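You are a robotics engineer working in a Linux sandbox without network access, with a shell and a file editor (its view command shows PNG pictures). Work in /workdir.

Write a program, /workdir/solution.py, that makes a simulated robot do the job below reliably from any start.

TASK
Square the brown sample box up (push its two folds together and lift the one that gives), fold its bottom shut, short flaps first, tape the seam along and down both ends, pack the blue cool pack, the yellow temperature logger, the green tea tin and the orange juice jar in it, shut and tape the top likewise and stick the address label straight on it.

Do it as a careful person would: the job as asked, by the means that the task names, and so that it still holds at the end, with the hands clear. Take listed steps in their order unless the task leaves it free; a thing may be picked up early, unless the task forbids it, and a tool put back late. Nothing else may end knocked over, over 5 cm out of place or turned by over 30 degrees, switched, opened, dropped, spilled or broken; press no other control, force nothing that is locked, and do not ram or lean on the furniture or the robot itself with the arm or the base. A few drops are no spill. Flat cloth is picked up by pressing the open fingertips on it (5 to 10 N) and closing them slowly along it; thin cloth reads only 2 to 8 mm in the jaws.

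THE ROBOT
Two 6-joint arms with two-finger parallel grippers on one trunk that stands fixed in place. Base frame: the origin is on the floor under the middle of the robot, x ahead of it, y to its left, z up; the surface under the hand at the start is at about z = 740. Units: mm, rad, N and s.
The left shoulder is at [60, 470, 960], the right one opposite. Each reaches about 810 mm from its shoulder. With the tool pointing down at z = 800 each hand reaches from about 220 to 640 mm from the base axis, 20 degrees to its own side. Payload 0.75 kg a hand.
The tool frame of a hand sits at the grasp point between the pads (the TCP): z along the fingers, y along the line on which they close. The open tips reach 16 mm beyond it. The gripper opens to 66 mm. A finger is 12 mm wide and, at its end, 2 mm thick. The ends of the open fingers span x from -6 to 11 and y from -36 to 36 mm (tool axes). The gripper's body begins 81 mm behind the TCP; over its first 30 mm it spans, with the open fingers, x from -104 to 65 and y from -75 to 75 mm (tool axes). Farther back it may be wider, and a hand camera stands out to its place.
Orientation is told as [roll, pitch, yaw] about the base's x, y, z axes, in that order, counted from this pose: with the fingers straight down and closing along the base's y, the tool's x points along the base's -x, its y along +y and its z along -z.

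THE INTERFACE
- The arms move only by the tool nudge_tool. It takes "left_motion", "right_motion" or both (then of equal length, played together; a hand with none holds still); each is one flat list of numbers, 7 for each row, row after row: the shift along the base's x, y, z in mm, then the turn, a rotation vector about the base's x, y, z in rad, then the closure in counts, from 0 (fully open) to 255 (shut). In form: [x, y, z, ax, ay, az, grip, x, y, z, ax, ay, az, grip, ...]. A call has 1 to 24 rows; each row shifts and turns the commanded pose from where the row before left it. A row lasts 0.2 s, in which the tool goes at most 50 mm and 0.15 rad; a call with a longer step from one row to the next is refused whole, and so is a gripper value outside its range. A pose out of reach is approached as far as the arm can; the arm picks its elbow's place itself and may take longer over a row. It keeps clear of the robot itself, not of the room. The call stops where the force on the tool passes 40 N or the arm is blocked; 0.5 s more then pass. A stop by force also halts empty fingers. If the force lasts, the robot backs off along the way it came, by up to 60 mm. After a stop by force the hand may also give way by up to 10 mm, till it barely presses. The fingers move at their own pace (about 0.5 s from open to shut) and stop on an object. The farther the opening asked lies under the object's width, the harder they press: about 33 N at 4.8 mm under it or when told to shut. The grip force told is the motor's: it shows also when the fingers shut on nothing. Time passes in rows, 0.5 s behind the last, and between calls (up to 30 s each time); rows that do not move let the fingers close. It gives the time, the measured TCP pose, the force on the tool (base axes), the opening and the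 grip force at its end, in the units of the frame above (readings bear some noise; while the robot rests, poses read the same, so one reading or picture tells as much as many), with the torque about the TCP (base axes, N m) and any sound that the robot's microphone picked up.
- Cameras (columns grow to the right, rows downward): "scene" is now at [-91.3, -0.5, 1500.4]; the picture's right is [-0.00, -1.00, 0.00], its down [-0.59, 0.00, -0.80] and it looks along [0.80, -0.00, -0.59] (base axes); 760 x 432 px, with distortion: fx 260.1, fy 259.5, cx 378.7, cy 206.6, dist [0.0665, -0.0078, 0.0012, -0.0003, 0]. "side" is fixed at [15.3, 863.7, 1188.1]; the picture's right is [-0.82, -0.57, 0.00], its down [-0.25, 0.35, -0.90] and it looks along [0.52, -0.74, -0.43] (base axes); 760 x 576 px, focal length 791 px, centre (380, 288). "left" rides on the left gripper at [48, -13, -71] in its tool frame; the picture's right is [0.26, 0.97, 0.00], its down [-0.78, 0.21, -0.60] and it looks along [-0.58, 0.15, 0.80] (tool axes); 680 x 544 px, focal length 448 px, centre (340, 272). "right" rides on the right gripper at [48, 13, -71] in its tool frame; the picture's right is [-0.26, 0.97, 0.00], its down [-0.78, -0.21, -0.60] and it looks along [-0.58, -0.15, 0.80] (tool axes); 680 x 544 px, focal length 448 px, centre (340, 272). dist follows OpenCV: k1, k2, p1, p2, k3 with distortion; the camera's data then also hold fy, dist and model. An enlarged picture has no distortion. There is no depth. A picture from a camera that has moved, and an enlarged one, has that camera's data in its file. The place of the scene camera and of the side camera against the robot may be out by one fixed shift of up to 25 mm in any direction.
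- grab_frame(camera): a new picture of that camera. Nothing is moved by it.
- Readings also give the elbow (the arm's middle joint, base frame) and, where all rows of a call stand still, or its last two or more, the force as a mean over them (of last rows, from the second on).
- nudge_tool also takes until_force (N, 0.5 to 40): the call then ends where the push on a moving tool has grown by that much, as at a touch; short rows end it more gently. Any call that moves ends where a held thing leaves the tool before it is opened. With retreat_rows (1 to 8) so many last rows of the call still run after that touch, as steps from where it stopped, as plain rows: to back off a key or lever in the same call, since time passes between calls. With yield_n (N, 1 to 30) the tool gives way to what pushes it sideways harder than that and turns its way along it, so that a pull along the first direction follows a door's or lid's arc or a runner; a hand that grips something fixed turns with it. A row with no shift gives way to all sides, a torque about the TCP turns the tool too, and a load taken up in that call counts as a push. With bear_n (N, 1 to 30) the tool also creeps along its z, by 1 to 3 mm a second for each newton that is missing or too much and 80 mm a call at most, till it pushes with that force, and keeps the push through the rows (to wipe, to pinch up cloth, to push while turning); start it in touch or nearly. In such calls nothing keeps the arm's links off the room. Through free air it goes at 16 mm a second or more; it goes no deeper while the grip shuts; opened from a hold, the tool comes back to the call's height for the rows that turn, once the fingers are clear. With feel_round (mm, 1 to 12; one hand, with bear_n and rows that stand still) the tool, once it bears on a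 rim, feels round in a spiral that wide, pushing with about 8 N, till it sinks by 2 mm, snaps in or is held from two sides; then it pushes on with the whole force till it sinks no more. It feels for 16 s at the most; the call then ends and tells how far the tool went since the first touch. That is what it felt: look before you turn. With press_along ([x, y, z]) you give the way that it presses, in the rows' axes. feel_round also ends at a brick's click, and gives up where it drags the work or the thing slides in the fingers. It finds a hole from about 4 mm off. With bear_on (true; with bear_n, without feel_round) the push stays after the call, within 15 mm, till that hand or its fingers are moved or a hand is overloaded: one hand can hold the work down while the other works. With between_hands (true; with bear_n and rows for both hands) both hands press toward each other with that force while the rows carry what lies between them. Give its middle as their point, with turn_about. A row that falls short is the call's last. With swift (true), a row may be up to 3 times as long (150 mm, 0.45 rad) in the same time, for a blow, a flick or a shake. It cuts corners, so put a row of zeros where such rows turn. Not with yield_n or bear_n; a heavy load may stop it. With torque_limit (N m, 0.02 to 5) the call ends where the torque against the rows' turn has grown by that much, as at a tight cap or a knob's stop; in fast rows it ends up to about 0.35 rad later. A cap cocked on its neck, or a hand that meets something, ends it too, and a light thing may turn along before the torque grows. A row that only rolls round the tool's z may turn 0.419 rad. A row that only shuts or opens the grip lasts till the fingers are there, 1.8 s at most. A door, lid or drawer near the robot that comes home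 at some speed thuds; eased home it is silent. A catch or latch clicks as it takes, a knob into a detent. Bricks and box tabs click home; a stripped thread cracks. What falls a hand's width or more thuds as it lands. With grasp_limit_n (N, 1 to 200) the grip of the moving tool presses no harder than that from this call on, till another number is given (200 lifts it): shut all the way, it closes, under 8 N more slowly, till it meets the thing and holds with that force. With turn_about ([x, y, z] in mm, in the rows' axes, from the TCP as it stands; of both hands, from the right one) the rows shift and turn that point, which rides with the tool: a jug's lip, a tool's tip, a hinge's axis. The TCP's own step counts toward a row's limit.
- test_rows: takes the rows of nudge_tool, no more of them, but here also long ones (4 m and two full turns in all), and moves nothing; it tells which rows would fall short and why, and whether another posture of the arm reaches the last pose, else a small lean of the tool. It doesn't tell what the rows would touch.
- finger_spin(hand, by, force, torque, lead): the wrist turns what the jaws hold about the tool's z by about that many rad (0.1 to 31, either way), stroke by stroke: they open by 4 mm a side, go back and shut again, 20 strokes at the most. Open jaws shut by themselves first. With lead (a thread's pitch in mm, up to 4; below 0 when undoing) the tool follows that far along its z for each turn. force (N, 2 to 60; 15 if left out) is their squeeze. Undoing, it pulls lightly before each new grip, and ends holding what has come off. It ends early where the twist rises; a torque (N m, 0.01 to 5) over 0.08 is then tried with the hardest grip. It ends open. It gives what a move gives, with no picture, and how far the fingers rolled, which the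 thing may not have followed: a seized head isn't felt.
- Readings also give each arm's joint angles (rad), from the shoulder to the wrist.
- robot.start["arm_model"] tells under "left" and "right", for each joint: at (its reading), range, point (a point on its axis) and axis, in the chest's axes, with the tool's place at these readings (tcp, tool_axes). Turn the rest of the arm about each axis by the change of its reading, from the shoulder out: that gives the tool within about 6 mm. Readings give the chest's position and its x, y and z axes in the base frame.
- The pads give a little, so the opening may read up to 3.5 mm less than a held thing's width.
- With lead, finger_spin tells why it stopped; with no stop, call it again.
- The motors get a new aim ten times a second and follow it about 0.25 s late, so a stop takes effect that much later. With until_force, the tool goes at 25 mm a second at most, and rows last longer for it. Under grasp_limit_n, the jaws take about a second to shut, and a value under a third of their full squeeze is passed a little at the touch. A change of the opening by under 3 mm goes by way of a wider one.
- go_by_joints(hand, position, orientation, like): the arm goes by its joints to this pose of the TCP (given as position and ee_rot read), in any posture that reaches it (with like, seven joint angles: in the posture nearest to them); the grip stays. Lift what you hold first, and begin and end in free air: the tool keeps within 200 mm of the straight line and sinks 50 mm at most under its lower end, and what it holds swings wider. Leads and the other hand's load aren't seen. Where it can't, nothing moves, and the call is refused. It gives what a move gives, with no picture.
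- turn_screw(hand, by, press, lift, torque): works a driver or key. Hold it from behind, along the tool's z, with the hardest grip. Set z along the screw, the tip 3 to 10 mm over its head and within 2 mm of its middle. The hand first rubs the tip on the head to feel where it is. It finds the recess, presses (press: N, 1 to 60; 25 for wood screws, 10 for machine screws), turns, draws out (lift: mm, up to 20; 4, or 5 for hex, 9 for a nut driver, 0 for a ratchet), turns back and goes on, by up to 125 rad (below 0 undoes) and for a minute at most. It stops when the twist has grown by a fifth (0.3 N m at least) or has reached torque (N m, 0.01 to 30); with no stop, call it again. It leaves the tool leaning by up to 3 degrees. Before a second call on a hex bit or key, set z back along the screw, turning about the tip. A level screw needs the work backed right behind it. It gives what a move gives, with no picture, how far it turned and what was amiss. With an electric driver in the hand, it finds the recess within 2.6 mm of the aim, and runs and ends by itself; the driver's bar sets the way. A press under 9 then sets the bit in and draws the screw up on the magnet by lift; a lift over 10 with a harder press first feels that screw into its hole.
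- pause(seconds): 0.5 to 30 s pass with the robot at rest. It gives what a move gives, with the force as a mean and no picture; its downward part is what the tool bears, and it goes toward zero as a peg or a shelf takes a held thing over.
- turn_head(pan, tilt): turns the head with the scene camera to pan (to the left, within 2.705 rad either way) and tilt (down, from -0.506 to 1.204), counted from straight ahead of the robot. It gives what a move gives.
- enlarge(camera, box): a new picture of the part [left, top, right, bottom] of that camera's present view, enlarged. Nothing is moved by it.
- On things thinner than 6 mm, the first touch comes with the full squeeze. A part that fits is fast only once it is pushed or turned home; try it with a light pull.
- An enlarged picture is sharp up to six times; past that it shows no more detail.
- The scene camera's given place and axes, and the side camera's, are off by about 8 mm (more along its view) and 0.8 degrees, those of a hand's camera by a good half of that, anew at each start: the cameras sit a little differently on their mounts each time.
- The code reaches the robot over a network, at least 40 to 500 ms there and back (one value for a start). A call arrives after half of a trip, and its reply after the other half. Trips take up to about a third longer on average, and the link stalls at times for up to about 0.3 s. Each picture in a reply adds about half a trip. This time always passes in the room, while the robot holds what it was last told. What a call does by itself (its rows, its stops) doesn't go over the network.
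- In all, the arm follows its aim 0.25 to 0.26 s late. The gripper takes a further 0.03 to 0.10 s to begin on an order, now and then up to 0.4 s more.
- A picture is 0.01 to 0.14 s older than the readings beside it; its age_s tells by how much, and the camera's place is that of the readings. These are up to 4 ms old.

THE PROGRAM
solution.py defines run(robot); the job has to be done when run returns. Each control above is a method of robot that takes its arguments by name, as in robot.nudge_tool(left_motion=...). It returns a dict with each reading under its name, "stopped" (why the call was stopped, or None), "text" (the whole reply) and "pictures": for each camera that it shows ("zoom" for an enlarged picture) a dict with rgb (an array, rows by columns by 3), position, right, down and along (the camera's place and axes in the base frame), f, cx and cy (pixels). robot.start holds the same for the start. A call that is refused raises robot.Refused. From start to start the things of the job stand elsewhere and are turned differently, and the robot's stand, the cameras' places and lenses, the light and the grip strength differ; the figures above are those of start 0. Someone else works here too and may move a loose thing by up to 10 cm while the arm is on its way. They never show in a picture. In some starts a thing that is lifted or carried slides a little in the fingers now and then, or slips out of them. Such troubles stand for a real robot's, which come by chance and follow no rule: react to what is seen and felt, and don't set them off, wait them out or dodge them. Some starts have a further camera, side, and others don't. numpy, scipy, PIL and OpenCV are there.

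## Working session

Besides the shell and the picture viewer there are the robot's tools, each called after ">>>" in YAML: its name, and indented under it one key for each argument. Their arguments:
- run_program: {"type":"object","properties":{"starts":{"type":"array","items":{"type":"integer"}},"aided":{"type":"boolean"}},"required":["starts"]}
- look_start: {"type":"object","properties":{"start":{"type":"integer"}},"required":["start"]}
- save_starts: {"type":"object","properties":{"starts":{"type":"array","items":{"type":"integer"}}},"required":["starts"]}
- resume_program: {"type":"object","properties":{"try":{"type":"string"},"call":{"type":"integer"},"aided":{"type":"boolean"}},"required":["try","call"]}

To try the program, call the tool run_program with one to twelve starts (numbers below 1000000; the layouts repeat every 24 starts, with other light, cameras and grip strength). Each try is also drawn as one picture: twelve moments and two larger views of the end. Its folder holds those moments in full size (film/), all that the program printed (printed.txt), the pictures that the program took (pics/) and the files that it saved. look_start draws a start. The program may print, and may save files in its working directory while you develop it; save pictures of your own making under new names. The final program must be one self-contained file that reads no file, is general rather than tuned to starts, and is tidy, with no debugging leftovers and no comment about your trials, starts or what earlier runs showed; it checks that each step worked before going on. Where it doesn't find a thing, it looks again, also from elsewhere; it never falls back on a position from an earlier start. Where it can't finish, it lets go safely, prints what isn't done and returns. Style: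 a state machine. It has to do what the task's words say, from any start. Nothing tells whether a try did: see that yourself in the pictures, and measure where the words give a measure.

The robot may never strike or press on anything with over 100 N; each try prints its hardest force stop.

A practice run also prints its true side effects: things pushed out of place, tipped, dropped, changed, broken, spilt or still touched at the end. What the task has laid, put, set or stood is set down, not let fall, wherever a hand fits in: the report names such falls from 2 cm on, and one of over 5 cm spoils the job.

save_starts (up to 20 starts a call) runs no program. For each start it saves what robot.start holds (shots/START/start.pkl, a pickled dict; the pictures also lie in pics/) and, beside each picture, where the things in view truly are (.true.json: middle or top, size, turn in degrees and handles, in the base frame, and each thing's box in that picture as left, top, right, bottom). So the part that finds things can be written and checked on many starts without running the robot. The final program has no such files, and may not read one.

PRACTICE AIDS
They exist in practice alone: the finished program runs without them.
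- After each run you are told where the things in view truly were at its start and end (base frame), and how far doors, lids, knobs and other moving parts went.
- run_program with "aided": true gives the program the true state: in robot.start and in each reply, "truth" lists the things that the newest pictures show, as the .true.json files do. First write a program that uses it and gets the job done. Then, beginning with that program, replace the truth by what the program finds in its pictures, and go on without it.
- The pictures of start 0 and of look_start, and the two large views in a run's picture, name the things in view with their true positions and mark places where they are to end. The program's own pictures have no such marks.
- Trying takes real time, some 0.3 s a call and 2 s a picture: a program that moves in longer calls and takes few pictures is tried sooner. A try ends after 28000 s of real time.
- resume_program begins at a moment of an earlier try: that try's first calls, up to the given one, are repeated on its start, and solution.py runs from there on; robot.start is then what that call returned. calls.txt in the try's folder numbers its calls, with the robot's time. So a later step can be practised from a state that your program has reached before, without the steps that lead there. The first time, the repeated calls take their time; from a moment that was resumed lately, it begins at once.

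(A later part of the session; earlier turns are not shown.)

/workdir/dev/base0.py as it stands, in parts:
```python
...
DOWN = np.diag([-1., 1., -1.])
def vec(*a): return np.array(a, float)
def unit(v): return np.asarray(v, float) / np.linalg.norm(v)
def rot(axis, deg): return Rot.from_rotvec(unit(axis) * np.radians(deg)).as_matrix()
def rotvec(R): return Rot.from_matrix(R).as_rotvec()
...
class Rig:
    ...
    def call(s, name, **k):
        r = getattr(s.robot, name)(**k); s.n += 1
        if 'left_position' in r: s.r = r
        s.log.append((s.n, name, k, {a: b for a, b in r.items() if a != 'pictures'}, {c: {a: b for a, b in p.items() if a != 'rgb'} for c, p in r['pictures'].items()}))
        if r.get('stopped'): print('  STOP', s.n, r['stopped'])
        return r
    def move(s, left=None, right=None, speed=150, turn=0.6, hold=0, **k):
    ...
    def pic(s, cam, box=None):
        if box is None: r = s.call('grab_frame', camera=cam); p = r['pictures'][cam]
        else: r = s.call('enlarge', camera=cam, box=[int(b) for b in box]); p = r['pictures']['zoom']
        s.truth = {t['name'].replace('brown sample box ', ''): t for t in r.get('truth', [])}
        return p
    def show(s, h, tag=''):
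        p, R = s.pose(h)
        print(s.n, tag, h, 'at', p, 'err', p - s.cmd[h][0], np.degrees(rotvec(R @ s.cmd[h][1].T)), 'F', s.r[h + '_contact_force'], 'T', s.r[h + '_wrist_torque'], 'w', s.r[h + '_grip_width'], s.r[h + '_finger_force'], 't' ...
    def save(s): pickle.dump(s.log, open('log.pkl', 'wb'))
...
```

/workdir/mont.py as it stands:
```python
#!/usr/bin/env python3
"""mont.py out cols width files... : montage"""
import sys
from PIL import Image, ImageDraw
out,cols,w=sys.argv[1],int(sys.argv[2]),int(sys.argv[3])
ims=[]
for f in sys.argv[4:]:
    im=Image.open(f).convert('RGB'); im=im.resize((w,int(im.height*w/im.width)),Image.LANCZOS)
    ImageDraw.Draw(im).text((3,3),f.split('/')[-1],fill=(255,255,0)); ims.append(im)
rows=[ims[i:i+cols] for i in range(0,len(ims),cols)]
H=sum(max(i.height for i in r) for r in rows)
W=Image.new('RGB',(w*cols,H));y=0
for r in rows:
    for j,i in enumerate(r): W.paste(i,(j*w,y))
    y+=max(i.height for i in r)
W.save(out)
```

```bash
cd /workdir; head -12 runs/004_start3/printed.txt; ls runs/004_start3 runs/004_start3/pics | tr '\n' ' '; python3 - <<'E'
import pickle
L=pickle.load(open('runs/004_start3/log.pkl','rb'))
for n,name,k,r,p in L:
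    extra=[l for l in r['text'].split('\n') if not l.startswith(('left_','right_','time','chest','head','right joints','left joints'))]
    if extra: print(n,name,extra)
print(L[-1][3].keys(), L[-1][4])
E
./mont.py v/m.png 3 600 runs/004_start3/pics/0{12,14,16,18,20,23,25,27,31}_right.png
```

```text
/workdir/runs/004_start3
1  right at [350.5 -98.3 944.7] err [ 0.5  1.7 -5.3] [-0.9  0.6 -0.3] F [6.2, 8.1, 1.2] T [-0.07, 0.07, -0.02] w 65.8 0.1 t 1.5
2  right at [350.3 -99.2 944.2] err [ 0.3  0.8 -5.8] [-0.9  0.6 -0.3] F [5.8, 7.7, 0.3] T [-0.12, 0.09, -0.03] w 65.8 0.1 t 2.5
3  right at [ 398.5 -199.9  897.1] err [-1.5  0.1 -2.9] [-0.4  1.   0. ] F [6.2, 4.7, 0.5] T [-0.06, 0.09, -0.01] w 65.8 0.1 t 4.2
4  right at [ 348.  -102.1  957.1] err [-2.  -2.1  7.1] [ 0.5 -0.1  0. ] F [-6.3, -6.4, -2.5] T [0.12, -0.07, 0.0] w 65.8 0.0 t 6.1
5  right at [ 348.1 -101.3  957.4] err [-1.9 -1.3  7.4] [ 0.5 -0.2  0.1] F [-5.5, -6.6, -3.0] T [0.14, -0.05, 0.01] w 65.8 0.0 t 7.1
6  right at [ 397.7 -200.   898.5] err [-2.3  0.  -1.5] [-0.4  1.   0. ] F [7.0, 5.1, -0.4] T [-0.08, 0.08, 0.02] w 65.8 0.1 t 8.9
7  right at [ 347.7 -103.5  958. ] err [-2.3 -3.5  8. ] [ 0.5 -0.1  0.1] F [-6.3, -7.2, -2.2] T [0.11, -0.07, 0.01] w 65.8 0.1 t 10.7
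8  right at [ 348.  -102.7  958.6] err [-2.  -2.7  8.6] [ 0.5 -0.2  0.1] F [-5.1, -7.1, -1.8] T [0.15, -0.08, 0.02] w 65.8 0.0 t 11.7
9  right at [ 398.4 -200.   896.9] err [-1.6  0.  -3.1] [-0.4  1.   0. ] F [7.0, 5.1, -0.9] T [-0.12, 0.09, -0.03] w 65.8 0.0 t 13.5
time 9.309427976608276
11  right at [ 398.3 -229.7  897.7] err [-1.7  0.3 -2.3] [-0.2  1.   0. ] F [7.1, 3.9, -0.1] T [-0.08, 0.11, 0.0] w 65.8 0.1 t 16.1
runs/004_start3: calls.txt film film.png log.pkl pics printed.txt solution.py  runs/004_start3/pics: 000_left.json 000_left.png 000_right.json 000_right.png 000_scene.json 000_scene.png 000_side.json 000_side.png 014_right.json 014_right.png 017_right.json 017_right.png 019_right.json 019_right.png 022_right.json 022_right.png 024_right.json 024_right.png 028_right.json 028_right.png 030_right.json 030_right.png 033_right.json 033_right.png 035_right.json 035_right.png 038_right.json 038_right.png 040_right.json 040_right.png 044_right.json 044_right.png 047_right.json 047_right.png 048_scene.json 048_scene.png 12 grab_frame ['taken']
14 grab_frame ['taken']
16 grab_frame ['taken']
17 nudge_tool ['right hand out of reach, approached as far as the arm can: row 8 (row 8: joint 2 at its end (1 is at the shoulder); short by 19.0 mm and 0.035 rad)']
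18 grab_frame ['taken']
20 grab_frame ['taken']
23 grab_frame ['taken']
25 grab_frame ['taken']
27 grab_frame ['taken']
28 nudge_tool ['right hand out of reach, approached as far as the arm can: row 3 (row 3: the arm is stretched; short by 20.0 mm and 0.087 rad)']
29 grab_frame ['taken']
31 grab_frame ['taken']
33 grab_frame ['taken']
36 grab_frame ['taken']
38 grab_frame ['taken']
39 grab_frame ['taken']
dict_keys(['stopped', 'text', 'taken', 'truth']) {'scene': {'position': array([-117.5,    4.1, 1463.6]), 'right': array([ 0.046 , -0.9989,  0.    ]), 'down': array([-0.8362, -0.0385, -0.547 ]), 'along': array([ 0.5464,  0.0251, -0.8371]), 'f': 273.0, 'cx': 378.7, 'cy': 206.6, 'fy': 272.5, 'dist': array([ 0.0665, -0.0078,  0.0012, -0.0003,  0.    ]), 'model': 'radial', 'age_s': 0.033}}Traceback (most recent call last):
  File "/workdir/./mont.py", line 8, in <module>
    im=Image.open(f).convert('RGB'); im=im.resize((w,int(im.height*w/im.width)),Image.LANCZOS)
       ~~~~~~~~~~^^^
    fp = builtins.open(filename, "rb")
FileNotFoundError: [Errno 2] No such file or directory: 'runs/004_start3/pics/012_right.png'
```

View /workdir/v/m.png

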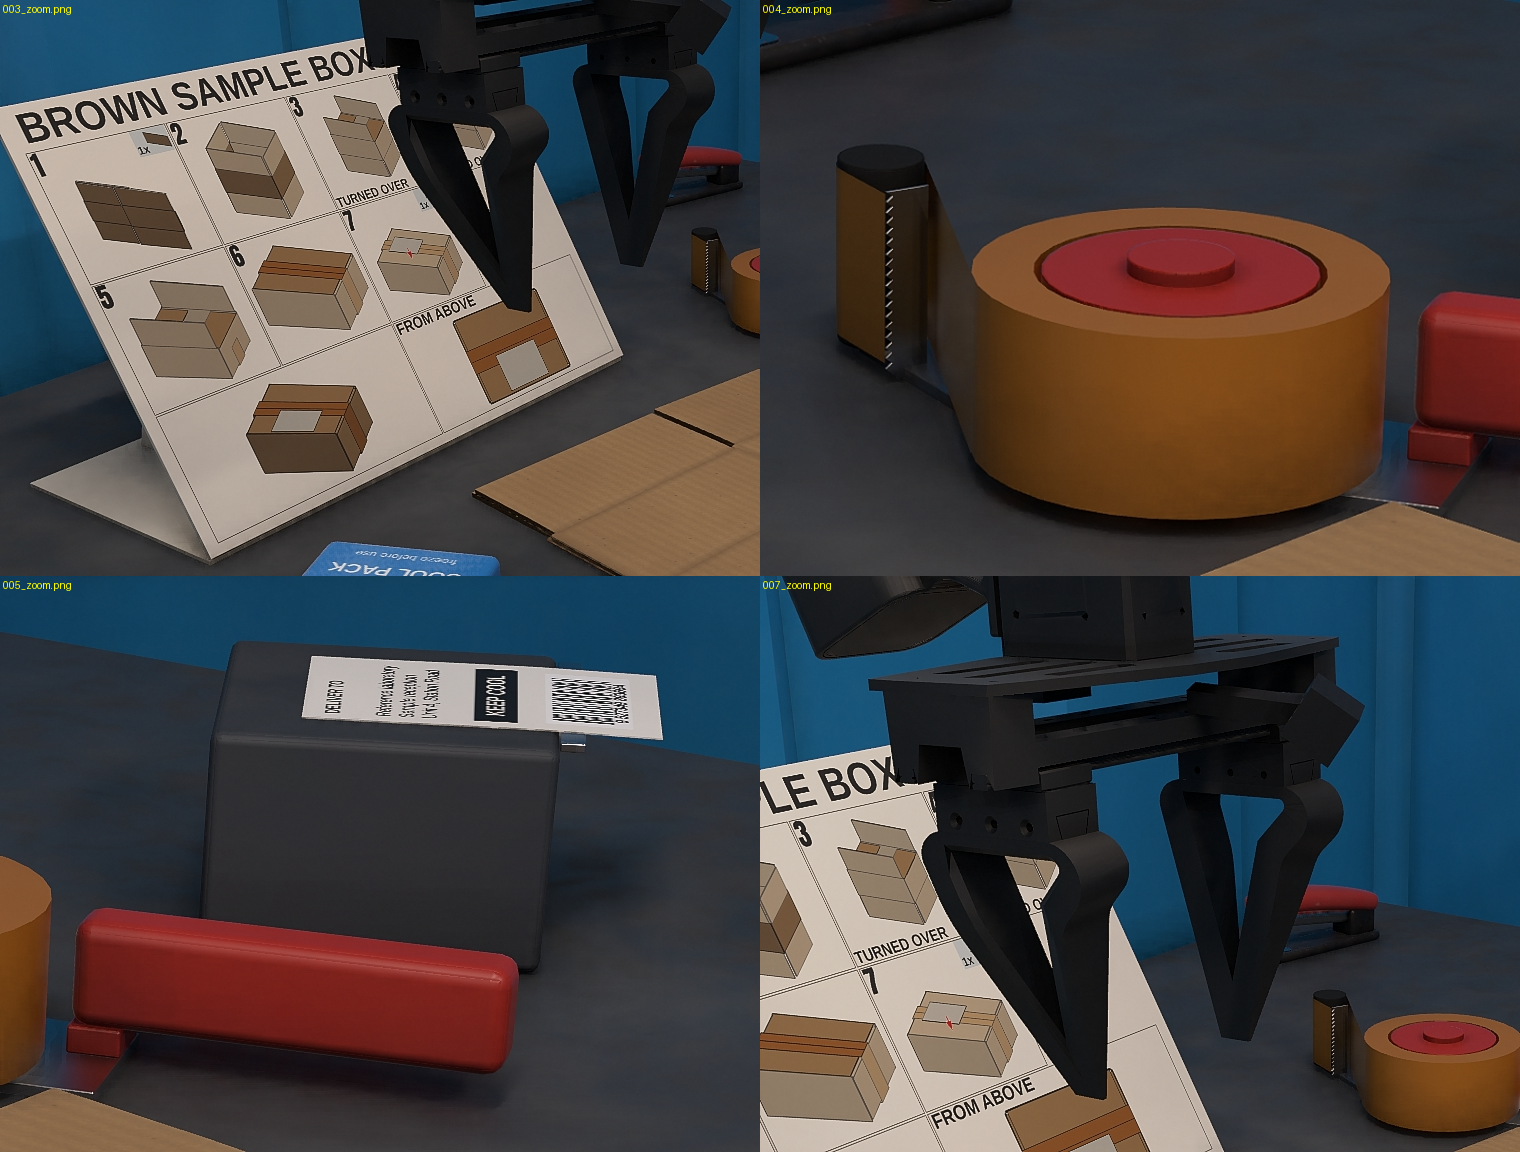

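```bash
cd /workdir; ./mont.py v/m.png 3 560 runs/004_start3/pics/0{14,17,19,24,28,30,33,38,47}_right.png; cat runs/004_start3/calls.txt | head -20
```

```text
1 1.5 s nudge_tool
2 2.5 s nudge_tool
3 4.2 s nudge_tool
4 6.1 s nudge_tool
5 7.1 s nudge_tool
6 8.9 s nudge_tool
7 10.7 s nudge_tool
8 11.7 s nudge_tool
9 13.5 s nudge_tool
10 15.1 s nudge_tool
11 16.1 s nudge_tool
12 16.3 s grab_frame
13 17.8 s nudge_tool
14 18.1 s grab_frame
15 20.3 s nudge_tool
16 20.5 s grab_frame
17 23.3 s nudge_tool
18 23.6 s grab_frame
19 27.2 s nudge_tool
20 27.5 s grab_frame
```

View /workdir/v/m.png

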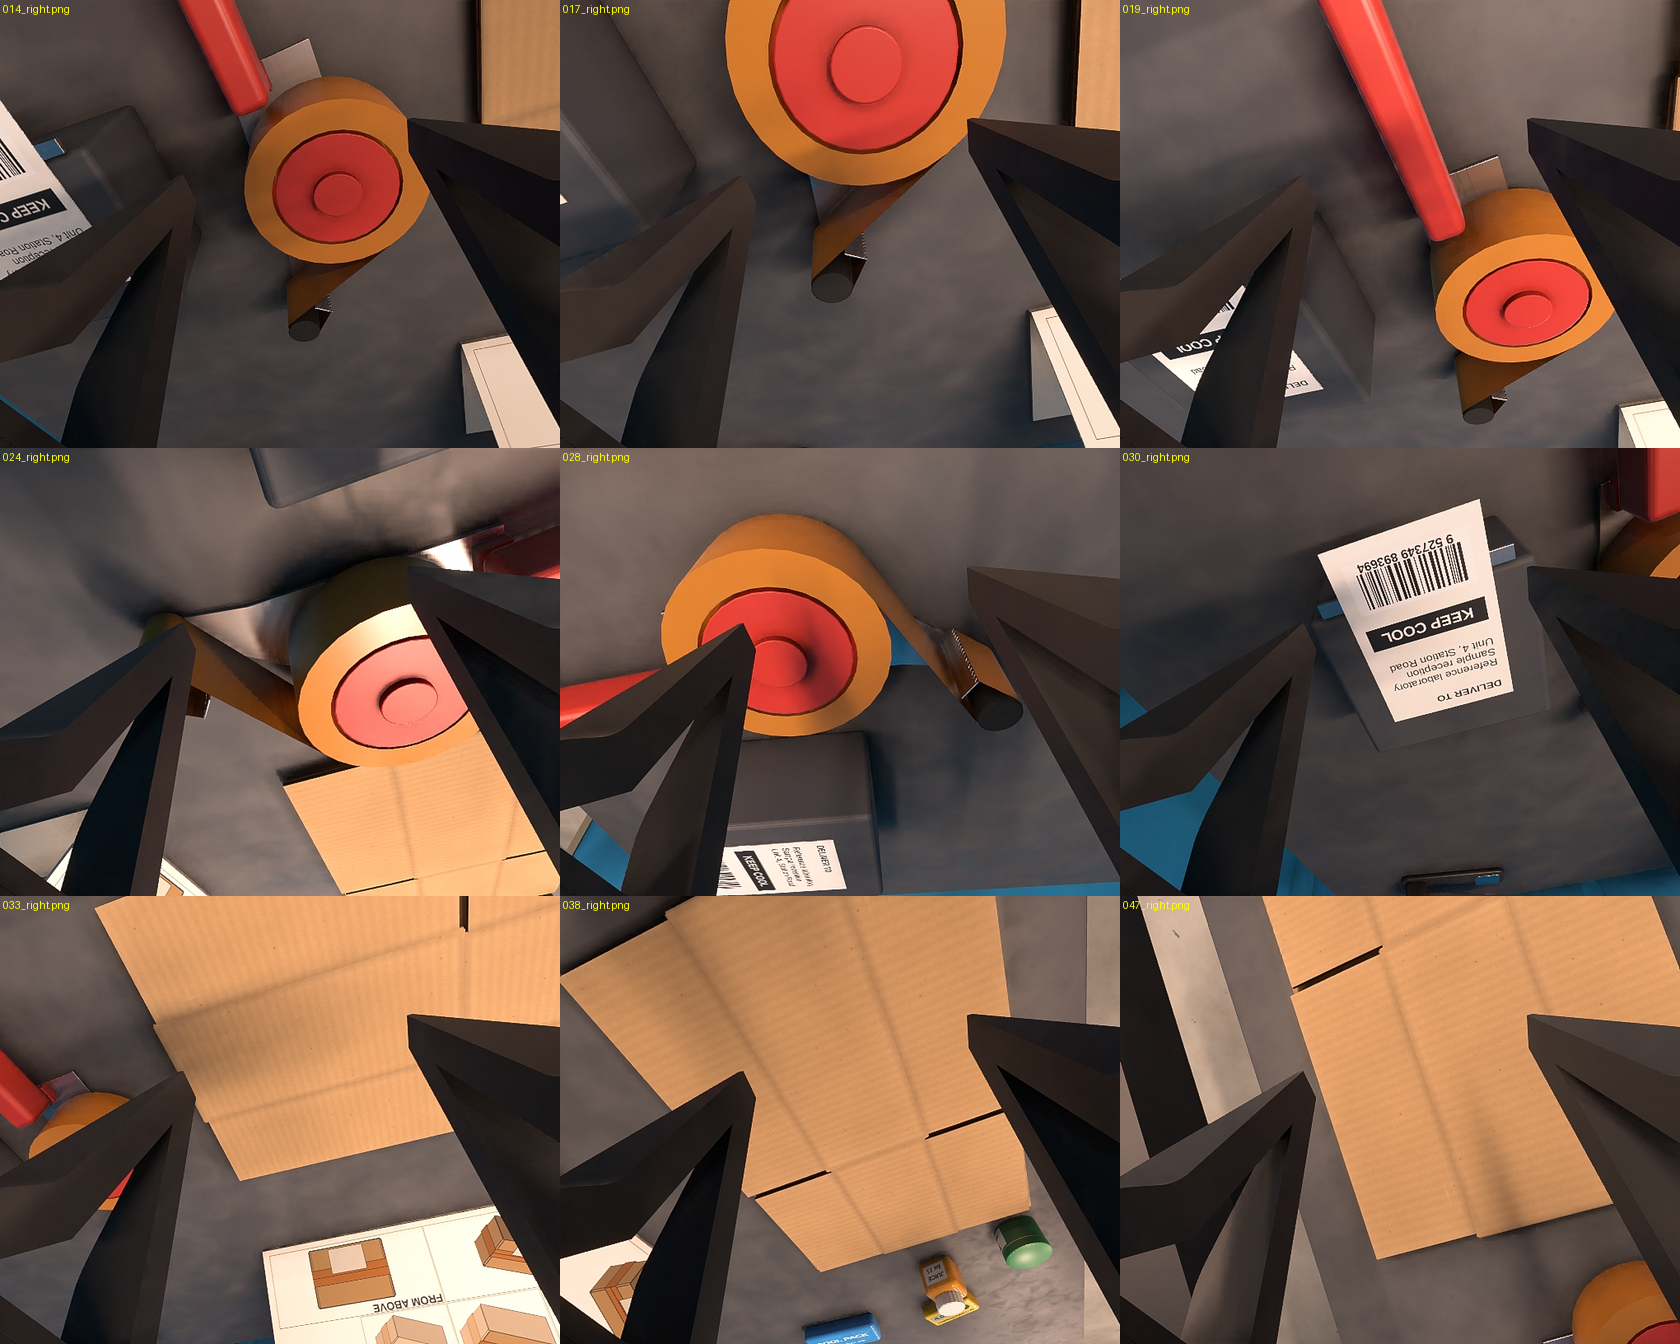

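```bash
cd /workdir; cat > dev/kin0.py <<'E'
SH = {'left': vec(60, 470, 960), 'right': vec(60, -470, 960)}
MIR = np.diag([1., -1., 1.])
UP, OFF, FORE, HAND = 305.85, 0.1960, 300., 199.8
LO = vec(-3.054, -1.815, 0.035, -3.054, -1.832, -3.054); HI = vec(3.054, 1.2217, 3.106, 3.054, 2.199, 3.054)
def rz(a): c, s = np.cos(a), np.sin(a); return np.array([[c, -s, 0], [s, c, 0], [0, 0, 1.]])
def ry(a): c, s = np.cos(a), np.sin(a); return np.array([[c, 0, s], [0, 1., 0], [-s, 0, c]])
def fk(h, q):
    A = rz(q[0]); B = A @ ry(q[1] + q[2]); R = B @ rz(q[3]) @ ry(q[4]) @ rz(q[5])
    p = SH['right'] + UP * (A @ ry(q[1] + OFF))[:, 2] + FORE * B[:, 2] + HAND * R[:, 2]
    return (p, R) if h == 'right' else (MIR @ p, MIR @ R @ MIR)
def ik(h, p, R, flip=False):
    if h == 'left': p, R = MIR @ p, MIR @ R @ MIR
    w = p - HAND * R[:, 2] - SH['right']; d = np.linalg.norm(w)
    c = (d * d - UP * UP - FORE * FORE) / (2 * UP * FORE)
    if abs(c) > 1: return None
    e = np.arccos(c); q0 = np.arctan2(w[1], w[0])
    a = np.arctan2(np.hypot(w[0], w[1]), w[2]) - np.arctan2(FORE * np.sin(e), UP + FORE * np.cos(e))
    W = (rz(q0) @ ry(a + e)).T @ R; s = -1 if flip else 1
    return vec(q0, a - OFF, e + OFF, np.arctan2(s * W[1, 2], s * W[0, 2]), s * np.arccos(np.clip(W[2, 2], -1, 1)), np.arctan2(s * W[2, 1], -s * W[2, 0]))
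def margin(h, p, R, flip=False):
    q = ik(h, p, R, flip)
    if q is None: return -1
    return min((q - LO).min(), (HI - q).min(), q[2] - 0.45)
def joints(r, h): return np.delete(np.array(r[h + '_joint angles']), 2)
E
cat > dev/e2.py <<'E'
def main(g):
    rs=np.random.RandomState(1)
    T={t['name']:t for t in g.r['truth']}
    c=(np.array(T['brown sample box']['centre'])+T['brown sample box back wall']['centre'])/2
    park={'left':(vec(300,480,1050),DOWN),'right':(vec(300,-480,1050),DOWN)}
    g.move(**park); g.call('turn_head',pan=0,tilt=0.9); g.pic('scene'); g.pic('scene',[220,110,540,292])
    for h in ('right','left'):
        sg=1 if h=='right' else -1
        cam=vec(48,13*sg,-71); look=unit(vec(-0.58,-0.15*sg,0.8))
        n=0
        while n<22:
            R=rot(X,sg*rs.uniform(-15,60))@rot(Y,rs.uniform(-30,40))@rot(Z,sg*rs.uniform(-120,100))@DOWN
            d=R@look
            if d[2]>-0.6: continue
            p=c+np.r_[rs.uniform(-40,40,2),0]-d*rs.uniform(300,430)-R@cam
            if p[2]<880 or p[0]<270 or p[0]>560 or (p[0]<330 and p[2]<1000): continue
            p0,R0=g.cmd[h]; rv=rotvec(R@R0.T)
            Q=[ik(h,p0+(p-p0)*u,Rot.from_rotvec(rv*u).as_matrix()@R0) for u in np.linspace(0,1,30)]
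            if any(q is None for q in Q): continue
            Q=np.array(Q)
            if (Q-LO).min()<.1 or (HI-Q).min()<.1 or Q[:,2].min()<.6 or Q[:,4].min()<.25 or abs(np.diff(Q,axis=0)).max()>.5: continue
            g.move(**{h:(p,R)},speed=200,turn=.74,hold=1); g.pic(h); n+=1
        g.move(**{h:(vec(350,-200*sg,1050),DOWN)}); g.move(**{h:park[h]}); g.show(h)
E
cat dev/base0.py dev/kin0.py dev/e2.py > solution.py; cat dev/base0.py dev/kin0.py > dev/lib0.py; python3 - <<'E'
import sys; sys.path.insert(0,'dev')
from lib0 import *
np.set_printoptions(precision=3)
L=pickle.load(open('runs/004_start3/log.pkl','rb'))
for n,name,k,r,p in L[-12:]:
    if name=='nudge_tool':
      for h in('left','right'):
        q=joints(r,h); P,R=fk(h,q); Rm=Rot.from_euler('xyz', r[h + '_ee_rot']).as_matrix() @ DOWN
        print(P-r[h+'_position'],rotvec(R@Rm.T),ik(h,np.array(r[h+'_position']),Rm)-q)
E
```

```text
[0.068 0.262 0.185] [-0.     0.001  0.001] [ 0.001 -0.     0.001 -0.    -0.001  0.   ]
[-0.22  -0.13   0.209] [-0.     0.002  0.001] [ 0.    -0.002  0.005 -0.001 -0.004  0.001]
[ 0.168  0.262 -0.015] [-0.     0.001 -0.001] [ 0.001 -0.001  0.001 -0.    -0.001  0.002]
[ 0.523 -0.437 -0.588] [-0.002  0.001  0.001] [ 0.001 -0.002  0.002  0.001 -0.002  0.002]
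[0.091 0.267 0.465] [-0.    -0.001 -0.001] [ 0.001  0.001  0.001 -0.    -0.     0.002]
[-0.199  0.051 -0.288] [-0.     0.001  0.   ] [-0.    -0.001 -0.    -0.001 -0.     0.   ]
[0.091 0.267 0.265] [ 0.001  0.001 -0.001] [ 0.001 -0.001  0.001  0.001 -0.002  0.001]
[-0.177  0.522  0.164] [0.002 0.001 0.   ] [-0.    -0.     0.    -0.003  0.001  0.002]
[0.091 0.167 0.065] [ 0.001  0.001 -0.001] [ 0.    -0.001  0.001  0.001 -0.001  0.001]
[0.138 0.195 0.359] [-0.    -0.003 -0.001] [-0.001  0.001 -0.    -0.001  0.003  0.002]
[0.012 0.172 0.545] [ 0.     0.001 -0.001] [ 0.    -0.     0.002  0.    -0.003  0.001]
[0.519 0.331 0.564] [ 0.002 -0.002  0.001] [ 0.001 -0.     0.002 -0.002  0.     0.003]
```

>>> run_program:
  starts: [3,20,27,44]
  aided: true

```text
start 3: the program ran to its end; ended at 151 s after 96 calls; force stops 0; side effects: none; picture: runs/005_start3/film.png
truly, at the start (base frame, mm): brown sample box middle [415.0, 170.0, 742.0], turned -90.0 degrees; blue cool pack middle [585.0, 454.0, 752.0], turned 176.0 degrees; brown sample box inside top [370.0, 170.0, 828.0], turned -90.0 degrees; yellow temperature logger middle [416.0, 466.0, 750.0], turned -163.0 degrees; green tea tin middle [301.0, 328.0, 760.0], turned 100.0 degrees; orange juice jar middle [407.0, 358.0, 770.0], turned 14.0 degrees; address label middle [410.0, -390.0, 815.0], turned -90.0 degrees; brown sample box back bottom flap middle [321.0, 0.0, 752.0], turned to 0.0 degrees (shut 90.0, open 0.0); brown sample box back wall middle [415.0, 0.0, 752.0], turned to 178.0 degrees (shut 90.0, open 0.0); brown sample box back top flap middle [509.0, 0.0, 752.0], turned to 0.0 degrees (shut 90.0, open 0.0); brown sample box front bottom flap middle [321.0, 170.0,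 742.0], turned to 0.0 degrees (shut 90.0, open 0.0); brown sample box left bottom flap middle [325.0, 205.0, 749.0], turned to 0.0 degrees (shut 90.0, open 0.0); brown sample box left wall middle [415.0, 205.0, 749.0], turned to 2.0 degrees (shut 90.0, open 0.0); red tape gun middle [424.0, -233.0, 769.0], turned 5.0 degrees; brown sample box front top flap middle [509.0, 170.0, 742.0], turned to 0.0 degrees (shut 90.0, open 0.0); brown sample box left top flap middle [505.0, 205.0, 749.0], turned to 0.0 degrees (shut 90.0, open 0.0)
truly, at the end (base frame, mm): brown sample box middle [415.0, 170.0, 742.0], turned -90.0 degrees; blue cool pack middle [585.0, 454.0, 752.0], turned 176.0 degrees; brown sample box inside top [370.0, 170.0, 828.0], turned -90.0 degrees; yellow temperature logger middle [416.0, 466.0, 750.0], turned -163.0 degrees; green tea tin middle [301.0, 328.0, 760.0], turned 100.0 degrees; orange juice jar middle [407.0, 358.0, 770.0], turned 14.0 degrees; address label middle [410.0, -390.0, 815.0], turned -90.0 degrees; label feeder middle [436.0, -390.0, 777.0], turned -90.0 degrees; brown sample box left bottom flap middle [325.0, 205.0, 749.0], turned to 0.0 degrees (shut 90.0, open 0.0); red tape gun middle [424.0, -233.0, 769.0], turned 5.0 degrees; brown sample box left wall middle [415.0, 205.0, 749.0], turned to 2.0 degrees (shut 90.0, open 0.0); brown sample box front bottom flap middle [321.0, 170.0, 742.0], turned to 0.0 degrees (shut 90.0, open 0.0)
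truly, parts that move: brown sample box back bottom flap turns from 90 (shut) to 0 (open) degrees: 0 at the start, 0 to 0 on the way, 0 at the end; brown sample box back wall turns from 90 (shut) to 0 (open) degrees: 178 at the start, 178 to 178 on the way, 178 at the end; brown sample box back top flap turns from 90 (shut) to 0 (open) degrees: 0 at the start, 0 to 0 on the way, 0 at the end; brown sample box front bottom flap turns from 90 (shut) to 0 (open) degrees: 0 at the start, 0 to 0 on the way, 0 at the end; brown sample box left bottom flap turns from 90 (shut) to 0 (open) degrees: 0 at the start, 0 to 0 on the way, 0 at the end; brown sample box left wall turns from 90 (shut) to 0 (open) degrees: 2 at the start, 2 to 2 on the way, 2 at the end; brown sample box front top flap turns from 90 (shut) to 0 (open) degrees: 0 at the start, 0 to 0 on the way, 0 at the end; brown sample box left top flap turns from 90 (shut) to 0 (open) degrees: 0 at the start, 0 to 0 on the way, 0 at the end
50  right at [ 302.3 -479.5 1059.9] err [2.3 0.5 9.9] [ 1.2 -0.  -0.1] F [5.2, 0.3, 3.3] T [-0.02, -0.16, -0.03] w 65.8 0.0 t 83.1
96  left at [ 304.7  480.7 1051.6] err [4.7 0.7 1.6] [ 0.1 -0.1 -0.1] F [5.4, -0.4, 1.8] T [0.06, -0.16, 0.03] w 66.0 0.1 t 150.9
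real 121.088862657547 sim 150.9 calls 96

start 20: the program ran to its end; ended at 158 s after 96 calls; force stops 0; side effects: none; picture: runs/005_start20/film.png
truly, at the start (base frame, mm): brown sample box middle [415.0, 20.0, 742.0], turned -90.0 degrees; blue cool pack middle [495.0, 310.0, 752.0], turned -104.0 degrees; brown sample box inside top [370.0, 20.0, 828.0], turned -90.0 degrees; yellow temperature logger middle [399.0, 330.0, 750.0], turned -90.0 degrees; green tea tin middle [407.0, 213.0, 760.0], turned 166.0 degrees; orange juice jar middle [250.0, 317.0, 770.0], turned -123.0 degrees; address label middle [410.0, -540.0, 815.0], turned -90.0 degrees; brown sample box back bottom flap middle [321.0, -150.0, 752.0], turned to 0.0 degrees (shut 90.0, open 0.0); brown sample box left bottom flap middle [325.0, 55.0, 749.0], turned to 0.0 degrees (shut 90.0, open 0.0); brown sample box left wall middle [415.0, 55.0, 749.0], turned to 2.0 degrees (shut 90.0, open 0.0); brown sample box front bottom flap middle [321.0, 20.0, 742.0], turned to 0.0 degrees (shut 90.0, open 0.0); brown sample box back wall middle [415.0, -150.0, 752.0], turned to 178.0 degrees (shut 90.0, open 0.0); brown sample box left top flap middle [505.0, 55.0, 749.0], turned to 0.0 degrees (shut 90.0, open 0.0); brown sample box front top flap middle [509.0, 20.0, 742.0], turned to 0.0 degrees (shut 90.0, open 0.0); brown sample box back top flap middle [509.0, -150.0, 752.0], turned to 0.0 degrees (shut 90.0, open 0.0)
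truly, at the end (base frame, mm): brown sample box middle [415.0, 20.0, 742.0], turned -90.0 degrees; blue cool pack middle [495.0, 310.0, 752.0], turned -104.0 degrees; brown sample box inside top [370.0, 20.0, 828.0], turned -90.0 degrees; yellow temperature logger middle [399.0, 330.0, 750.0], turned -90.0 degrees; green tea tin middle [407.0, 213.0, 760.0], turned 166.0 degrees; orange juice jar middle [250.0, 317.0, 770.0], turned -123.0 degrees; address label middle [410.0, -540.0, 815.0], turned -90.0 degrees; label feeder middle [436.0, -540.0, 777.0], turned -90.0 degrees; red tape gun middle [424.0, -383.0, 769.0], turned 5.0 degrees; brown sample box right bottom flap middle [325.0, -185.0, 745.0], turned to -0.0 degrees (shut 90.0, open 0.0); brown sample box right wall middle [415.0, -185.0, 745.0], turned to 2.0 degrees (shut 90.0, open 0.0); brown sample box back bottom flap middle [321.0, -150.0, 752.0], turned to 0.0 degrees (shut 90.0, open 0.0)
truly, parts that move: brown sample box back bottom flap turns from 90 (shut) to 0 (open) degrees: 0 at the start, 0 to 0 on the way, 0 at the end; brown sample box left bottom flap turns from 90 (shut) to 0 (open) degrees: 0 at the start, 0 to 0 on the way, 0 at the end; brown sample box left wall turns from 90 (shut) to 0 (open) degrees: 2 at the start, 2 to 2 on the way, 2 at the end; brown sample box front bottom flap turns from 90 (shut) to 0 (open) degrees: 0 at the start, 0 to 0 on the way, 0 at the end; brown sample box back wall turns from 90 (shut) to 0 (open) degrees: 178 at the start, 178 to 178 on the way, 178 at the end; brown sample box left top flap turns from 90 (shut) to 0 (open) degrees: 0 at the start, 0 to 0 on the way, 0 at the end; brown sample box front top flap turns from 90 (shut) to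 0 (open) degrees: 0 at the start, 0 to 0 on the way, 0 at the end; brown sample box back top flap turns from 90 (shut) to 0 (open) degrees: 0 at the start, 0 to 0 on the way, 0 at the end
50  right at [ 303.6 -478.4 1056.6] err [3.6 1.6 6.6] [ 0.7  0.3 -0.1] F [6.0, 0.8, 3.0] T [-0.09, -0.17, -0.01] w 65.8 0.1 t 80.8
96  left at [ 305.9  474.4 1051.1] err [ 5.9 -5.6  1.1] [-0.8 -0.2 -0. ] F [5.0, -0.5, 2.2] T [0.04, -0.2, 0.01] w 66.1 0.2 t 158.3
real 128.4746789932251 sim 158.3 calls 96

start 27: the program ran to its end; ended at 124 s after 96 calls; force stops 0; side effects: none; picture: runs/005_start27/film.png
truly, at the start (base frame, mm): brown sample box middle [415.0, 170.0, 742.0], turned -90.0 degrees; blue cool pack middle [585.0, 454.0, 752.0], turned 176.0 degrees; brown sample box inside top [370.0, 170.0, 828.0], turned -90.0 degrees; yellow temperature logger middle [416.0, 466.0, 750.0], turned -163.0 degrees; green tea tin middle [301.0, 328.0, 760.0], turned 100.0 degrees; orange juice jar middle [407.0, 358.0, 770.0], turned 14.0 degrees; address label middle [410.0, -390.0, 815.0], turned -90.0 degrees; brown sample box back bottom flap middle [321.0, 0.0, 752.0], turned to 0.0 degrees (shut 90.0, open 0.0); brown sample box right bottom flap middle [325.0, -35.0, 745.0], turned to -0.0 degrees (shut 90.0, open 0.0); brown sample box back wall middle [415.0, 0.0, 752.0], turned to 178.0 degrees (shut 90.0, open 0.0); brown sample box front bottom flap middle [321.0, 170.0, 742.0], turned to 0.0 degrees (shut 90.0, open 0.0); brown sample box left bottom flap middle [325.0, 205.0, 749.0], turned to 0.0 degrees (shut 90.0, open 0.0); brown sample box back top flap middle [509.0, 0.0, 752.0], turned to 0.0 degrees (shut 90.0, open 0.0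); brown sample box left wall middle [415.0, 205.0, 749.0], turned to 2.0 degrees (shut 90.0, open 0.0); brown sample box front top flap middle [509.0, 170.0, 742.0], turned to 0.0 degrees (shut 90.0, open 0.0); red tape gun middle [424.0, -233.0, 769.0], turned 5.0 degrees
truly, at the end (base frame, mm): brown sample box middle [415.0, 170.0, 742.0], turned -90.0 degrees; blue cool pack middle [585.0, 454.0, 752.0], turned 176.0 degrees; brown sample box inside top [370.0, 170.0, 828.0], turned -90.0 degrees; yellow temperature logger middle [416.0, 466.0, 750.0], turned -163.0 degrees; green tea tin middle [301.0, 328.0, 760.0], turned 100.0 degrees; orange juice jar middle [407.0, 358.0, 770.0], turned 14.0 degrees; address label middle [410.0, -390.0, 815.0], turned -90.0 degrees; label feeder middle [436.0, -390.0, 777.0], turned -90.0 degrees; brown sample box left bottom flap middle [325.0, 205.0, 749.0], turned to 0.0 degrees (shut 90.0, open 0.0); red tape gun middle [424.0, -233.0, 769.0], turned 5.0 degrees; brown sample box left wall middle [415.0, 205.0, 749.0], turned to 2.0 degrees (shut 90.0, open 0.0); brown sample box front bottom flap middle [321.0, 170.0, 742.0], turned to 0.0 degrees (shut 90.0, open 0.0)
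truly, parts that move: brown sample box back bottom flap turns from 90 (shut) to 0 (open) degrees: 0 at the start, 0 to 0 on the way, 0 at the end; brown sample box right bottom flap turns from 90 (shut) to 0 (open) degrees: -0 at the start, -0 to -0 on the way, -0 at the end; brown sample box back wall turns from 90 (shut) to 0 (open) degrees: 178 at the start, 178 to 178 on the way, 178 at the end; brown sample box front bottom flap turns from 90 (shut) to 0 (open) degrees: 0 at the start, 0 to 0 on the way, 0 at the end; brown sample box left bottom flap turns from 90 (shut) to 0 (open) degrees: 0 at the start, 0 to 0 on the way, 0 at the end; brown sample box back top flap turns from 90 (shut) to 0 (open) degrees: 0 at the start, 0 to 0 on the way, 0 at the end; brown sample box left wall turns from 90 (shut) to 0 (open) degrees: 2 at the start, 2 to 2 on the way, 2 at the end; brown sample box front top flap turns from 90 (shut) to 0 (open) degrees: 0 at the start, 0 to 0 on the way, 0 at the end
50  right at [ 305.3 -478.4 1060.2] err [ 5.3  1.6 10.2] [ 1.1  0.3 -0.1] F [5.8, 0.2, 2.5] T [-0.01, -0.16, -0.01] w 66.2 0.0 t 69.2
96  left at [ 303.3  477.4 1048.9] err [ 3.3 -2.6 -1.1] [ 0.2  0.2 -0.1] F [5.5, 0.8, 1.3] T [0.03, -0.17, 0.03] w 66.0 0.0 t 123.8
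real 108.29855871200562 sim 123.8 calls 96

start 44: the program ran to its end; ended at 145 s after 96 calls; force stops 0; side effects: none; picture: runs/005_start44/film.png
truly, at the start (base frame, mm): brown sample box middle [415.0, 20.0, 742.0], turned -90.0 degrees; blue cool pack middle [495.0, 310.0, 752.0], turned -104.0 degrees; brown sample box inside top [370.0, 20.0, 828.0], turned -90.0 degrees; yellow temperature logger middle [399.0, 330.0, 750.0], turned -90.0 degrees; green tea tin middle [407.0, 213.0, 760.0], turned 166.0 degrees; orange juice jar middle [250.0, 317.0, 770.0], turned -123.0 degrees; address label middle [410.0, -540.0, 815.0], turned -90.0 degrees; brown sample box back bottom flap middle [321.0, -150.0, 752.0], turned to 0.0 degrees (shut 90.0, open 0.0); brown sample box front bottom flap middle [321.0, 20.0, 742.0], turned to 0.0 degrees (shut 90.0, open 0.0); brown sample box back wall middle [415.0, -150.0, 752.0], turned to 178.0 degrees (shut 90.0, open 0.0); brown sample box left bottom flap middle [325.0, 55.0, 749.0], turned to 0.0 degrees (shut 90.0, open 0.0); brown sample box left wall middle [415.0, 55.0, 749.0], turned to 2.0 degrees (shut 90.0, open 0.0); brown sample box right bottom flap middle [325.0, -185.0, 745.0], turned to -0.0 degrees (shut 90.0, open 0.0); brown sample box back top flap middle [509.0, -150.0, 752.0], turned to 0.0 degrees (shut 90.0, open 0.0); brown sample box front top flap middle [509.0, 20.0, 742.0], turned to 0.0 degrees (shut 90.0, open 0.0); brown sample box left top flap middle [505.0, 55.0, 749.0], turned to 0.0 degrees (shut 90.0, open 0.0)
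truly, at the end (base frame, mm): brown sample box middle [415.0, 20.0, 742.0], turned -90.0 degrees; blue cool pack middle [495.0, 310.0, 752.0], turned -104.0 degrees; brown sample box inside top [370.0, 20.0, 828.0], turned -90.0 degrees; yellow temperature logger middle [399.0, 330.0, 750.0], turned -90.0 degrees; green tea tin middle [407.0, 213.0, 760.0], turned 166.0 degrees; orange juice jar middle [250.0, 317.0, 770.0], turned -123.0 degrees; address label middle [410.0, -540.0, 815.0], turned -90.0 degrees; label feeder middle [436.0, -540.0, 777.0], turned -90.0 degrees; red tape gun middle [424.0, -383.0, 769.0], turned 5.0 degrees; brown sample box right bottom flap middle [325.0, -185.0, 745.0], turned to -0.0 degrees (shut 90.0, open 0.0); brown sample box right wall middle [415.0, -185.0, 745.0], turned to 2.0 degrees (shut 90.0, open 0.0); brown sample box back bottom flap middle [321.0, -150.0, 752.0], turned to 0.0 degrees (shut 90.0, open 0.0)
truly, parts that move: brown sample box back bottom flap turns from 90 (shut) to 0 (open) degrees: 0 at the start, 0 to 0 on the way, 0 at the end; brown sample box front bottom flap turns from 90 (shut) to 0 (open) degrees: 0 at the start, 0 to 0 on the way, 0 at the end; brown sample box back wall turns from 90 (shut) to 0 (open) degrees: 178 at the start, 178 to 178 on the way, 178 at the end; brown sample box left bottom flap turns from 90 (shut) to 0 (open) degrees: 0 at the start, 0 to 0 on the way, 0 at the end; brown sample box left wall turns from 90 (shut) to 0 (open) degrees: 2 at the start, 2 to 2 on the way, 2 at the end; brown sample box right bottom flap turns from 90 (shut) to 0 (open) degrees: -0 at the start, -0 to -0 on the way, -0 at the end; brown sample box back top flap turns from 90 (shut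) to 0 (open) degrees: 0 at the start, 0 to 0 on the way, 0 at the end; brown sample box front top flap turns from 90 (shut) to 0 (open) degrees: 0 at the start, 0 to 0 on the way, 0 at the end
50  right at [ 303.5 -477.  1057.8] err [3.5 3.  7.8] [ 0.6  0.2 -0. ] F [5.8, -0.2, 3.4] T [-0.02, -0.14, 0.0] w 66.1 0.1 t 73.8
96  left at [ 303.5  474.9 1050.3] err [ 3.5 -5.1  0.3] [-0.7 -0.2 -0.1] F [5.3, -0.4, 2.4] T [0.05, -0.17, 0.05] w 65.9 0.0 t 145.0
real 119.24798583984375 sim 145.0 calls 96
```

```bash
cd /workdir; cat > dev/vis0.py <<'E'
import glob
from PIL import Image
from scipy import ndimage as ndi
from scipy.optimize import least_squares
class Cam:
    def __init__(s, p, rgb=None):
        s.p = np.array(p['position'], float); s.R = Rot.from_matrix(np.column_stack([p['right'], p['down'], p['along']])).as_matrix()
        s.K = np.array([[p['f'], 0, p['cx']], [0, p.get('fy', p['f']), p['cy']], [0, 0, 1.]]); s.dist = np.array(p.get('dist', np.zeros(5)), float)
        s.rgb = p.get('rgb', rgb)
    def proj(s, P, d=None):
        P = np.atleast_2d(P); Q = (P - s.p) @ s.R
        if d is not None: Q = (Q - d[:3]) @ Rot.from_rotvec(d[3:6]).as_matrix()
        x = Q[:, :2] / np.maximum(Q[:, 2:], 1); r2 = (x ** 2).sum(1, keepdims=True); k = s.dist
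        a, b = x[:, :1], x[:, 1:]
        x = x * (1 + k[0] * r2 + k[1] * r2 * r2) + np.hstack([2 * k[2] * a * b + k[3] * (r2 + 2 * a * a), k[2] * (r2 + 2 * b * b) + 2 * k[3] * a * b])
        return x * [s.K[0, 0], s.K[1, 1]] + s.K[:2, 2] - 0.5
    def ray(s, uv):
        x = cv2.undistortPoints((np.array(uv, float) + .5).reshape(-1, 1, 2), s.K, s.dist).reshape(-1, 2)
        return np.c_[x, np.ones(len(x))] @ s.R.T
    def onz(s, uv, z):
        r = s.ray(uv); return s.p + r * ((z - s.p[2]) / r[:, 2:])
    def apply(s, d): s.p = s.p + s.R @ d[:3]; s.R = s.R @ Rot.from_rotvec(d[3:6]).as_matrix()
    def ortho(s, x0, x1, y0, y1, z, k=2):
        xs = np.arange(x1, x0, -1 / k); ys = np.arange(y1, y0, -1 / k); XX, YY = np.meshgrid(xs, ys, indexing='ij')
        uv = s.proj(np.c_[XX.ravel(), YY.ravel(), np.full(XX.size, z)]).astype(np.float32).reshape(*XX.shape, 2)
        return cv2.remap(s.rgb, uv[..., 0], uv[..., 1], cv2.INTER_LINEAR)
def load(run):
    L = pickle.load(open(f'{run}/log.pkl', 'rb'))
    files = sorted((f for f in glob.glob(f'{run}/pics/*.png') if '/000_' not in f), key=lambda f: int(f.split('/')[-1].split('_')[0]))
    out = []; last = None
    for n, name, k, r, p in L:
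        if 'left_position' in r: last = r
        for c, d in p.items(): out.append(dict(n=n, cam=k.get('camera'), d=d, r=last, truth={t['name'].replace('brown sample box ', ''): t for t in r.get('truth', [])}))
    for o, f in zip(out, files[len(files) - len(out):]): o['file'] = f
    return L, out
def cam_of(o): return Cam(o['d'], np.array(Image.open(o['file']).convert('RGB')))
E
cat dev/base0.py dev/kin0.py dev/vis0.py > dev/lib0.py
cat > dev/a1.py <<'E'
import sys; sys.path.insert(0,'dev')
from lib0 import *
L,P=load('runs/005_start3')
def outline(y0):
    zl=lambda y:746.3+(y0-y)/170*6.7
    a=[(50.5,y0,zl(y0)),(50.5,y0-3,zl(y0)),(133.5,y0-3,zl(y0)),(133.5,y0-167,753),(50.5,y0-167,753),(50.5,y0-173,753),(137.5,y0-173,753),(137.5,y0-407,753),(50.5,y0-407,753),(50.5,y0-410,753)]
    a=np.array(a); b=a[::-1]*[-1,1,1]
    return np.r_[a,b]+[415,0,0]
ims=[]
for o in [P[1]]+P[2:40:5]:
    c=cam_of(o); im=c.rgb.copy(); cv2.polylines(im,[np.int32(c.proj(outline(290))*16)],True,(0,255,0),1,cv2.LINE_AA,4); ims.append(cv2.resize(im,(500,400)))
Image.fromarray(np.vstack([np.hstack(ims[i:i+3]) for i in (0,3,6)])).save('v/m.png')
E
python3 dev/a1.py
```

```text
(no output)
```

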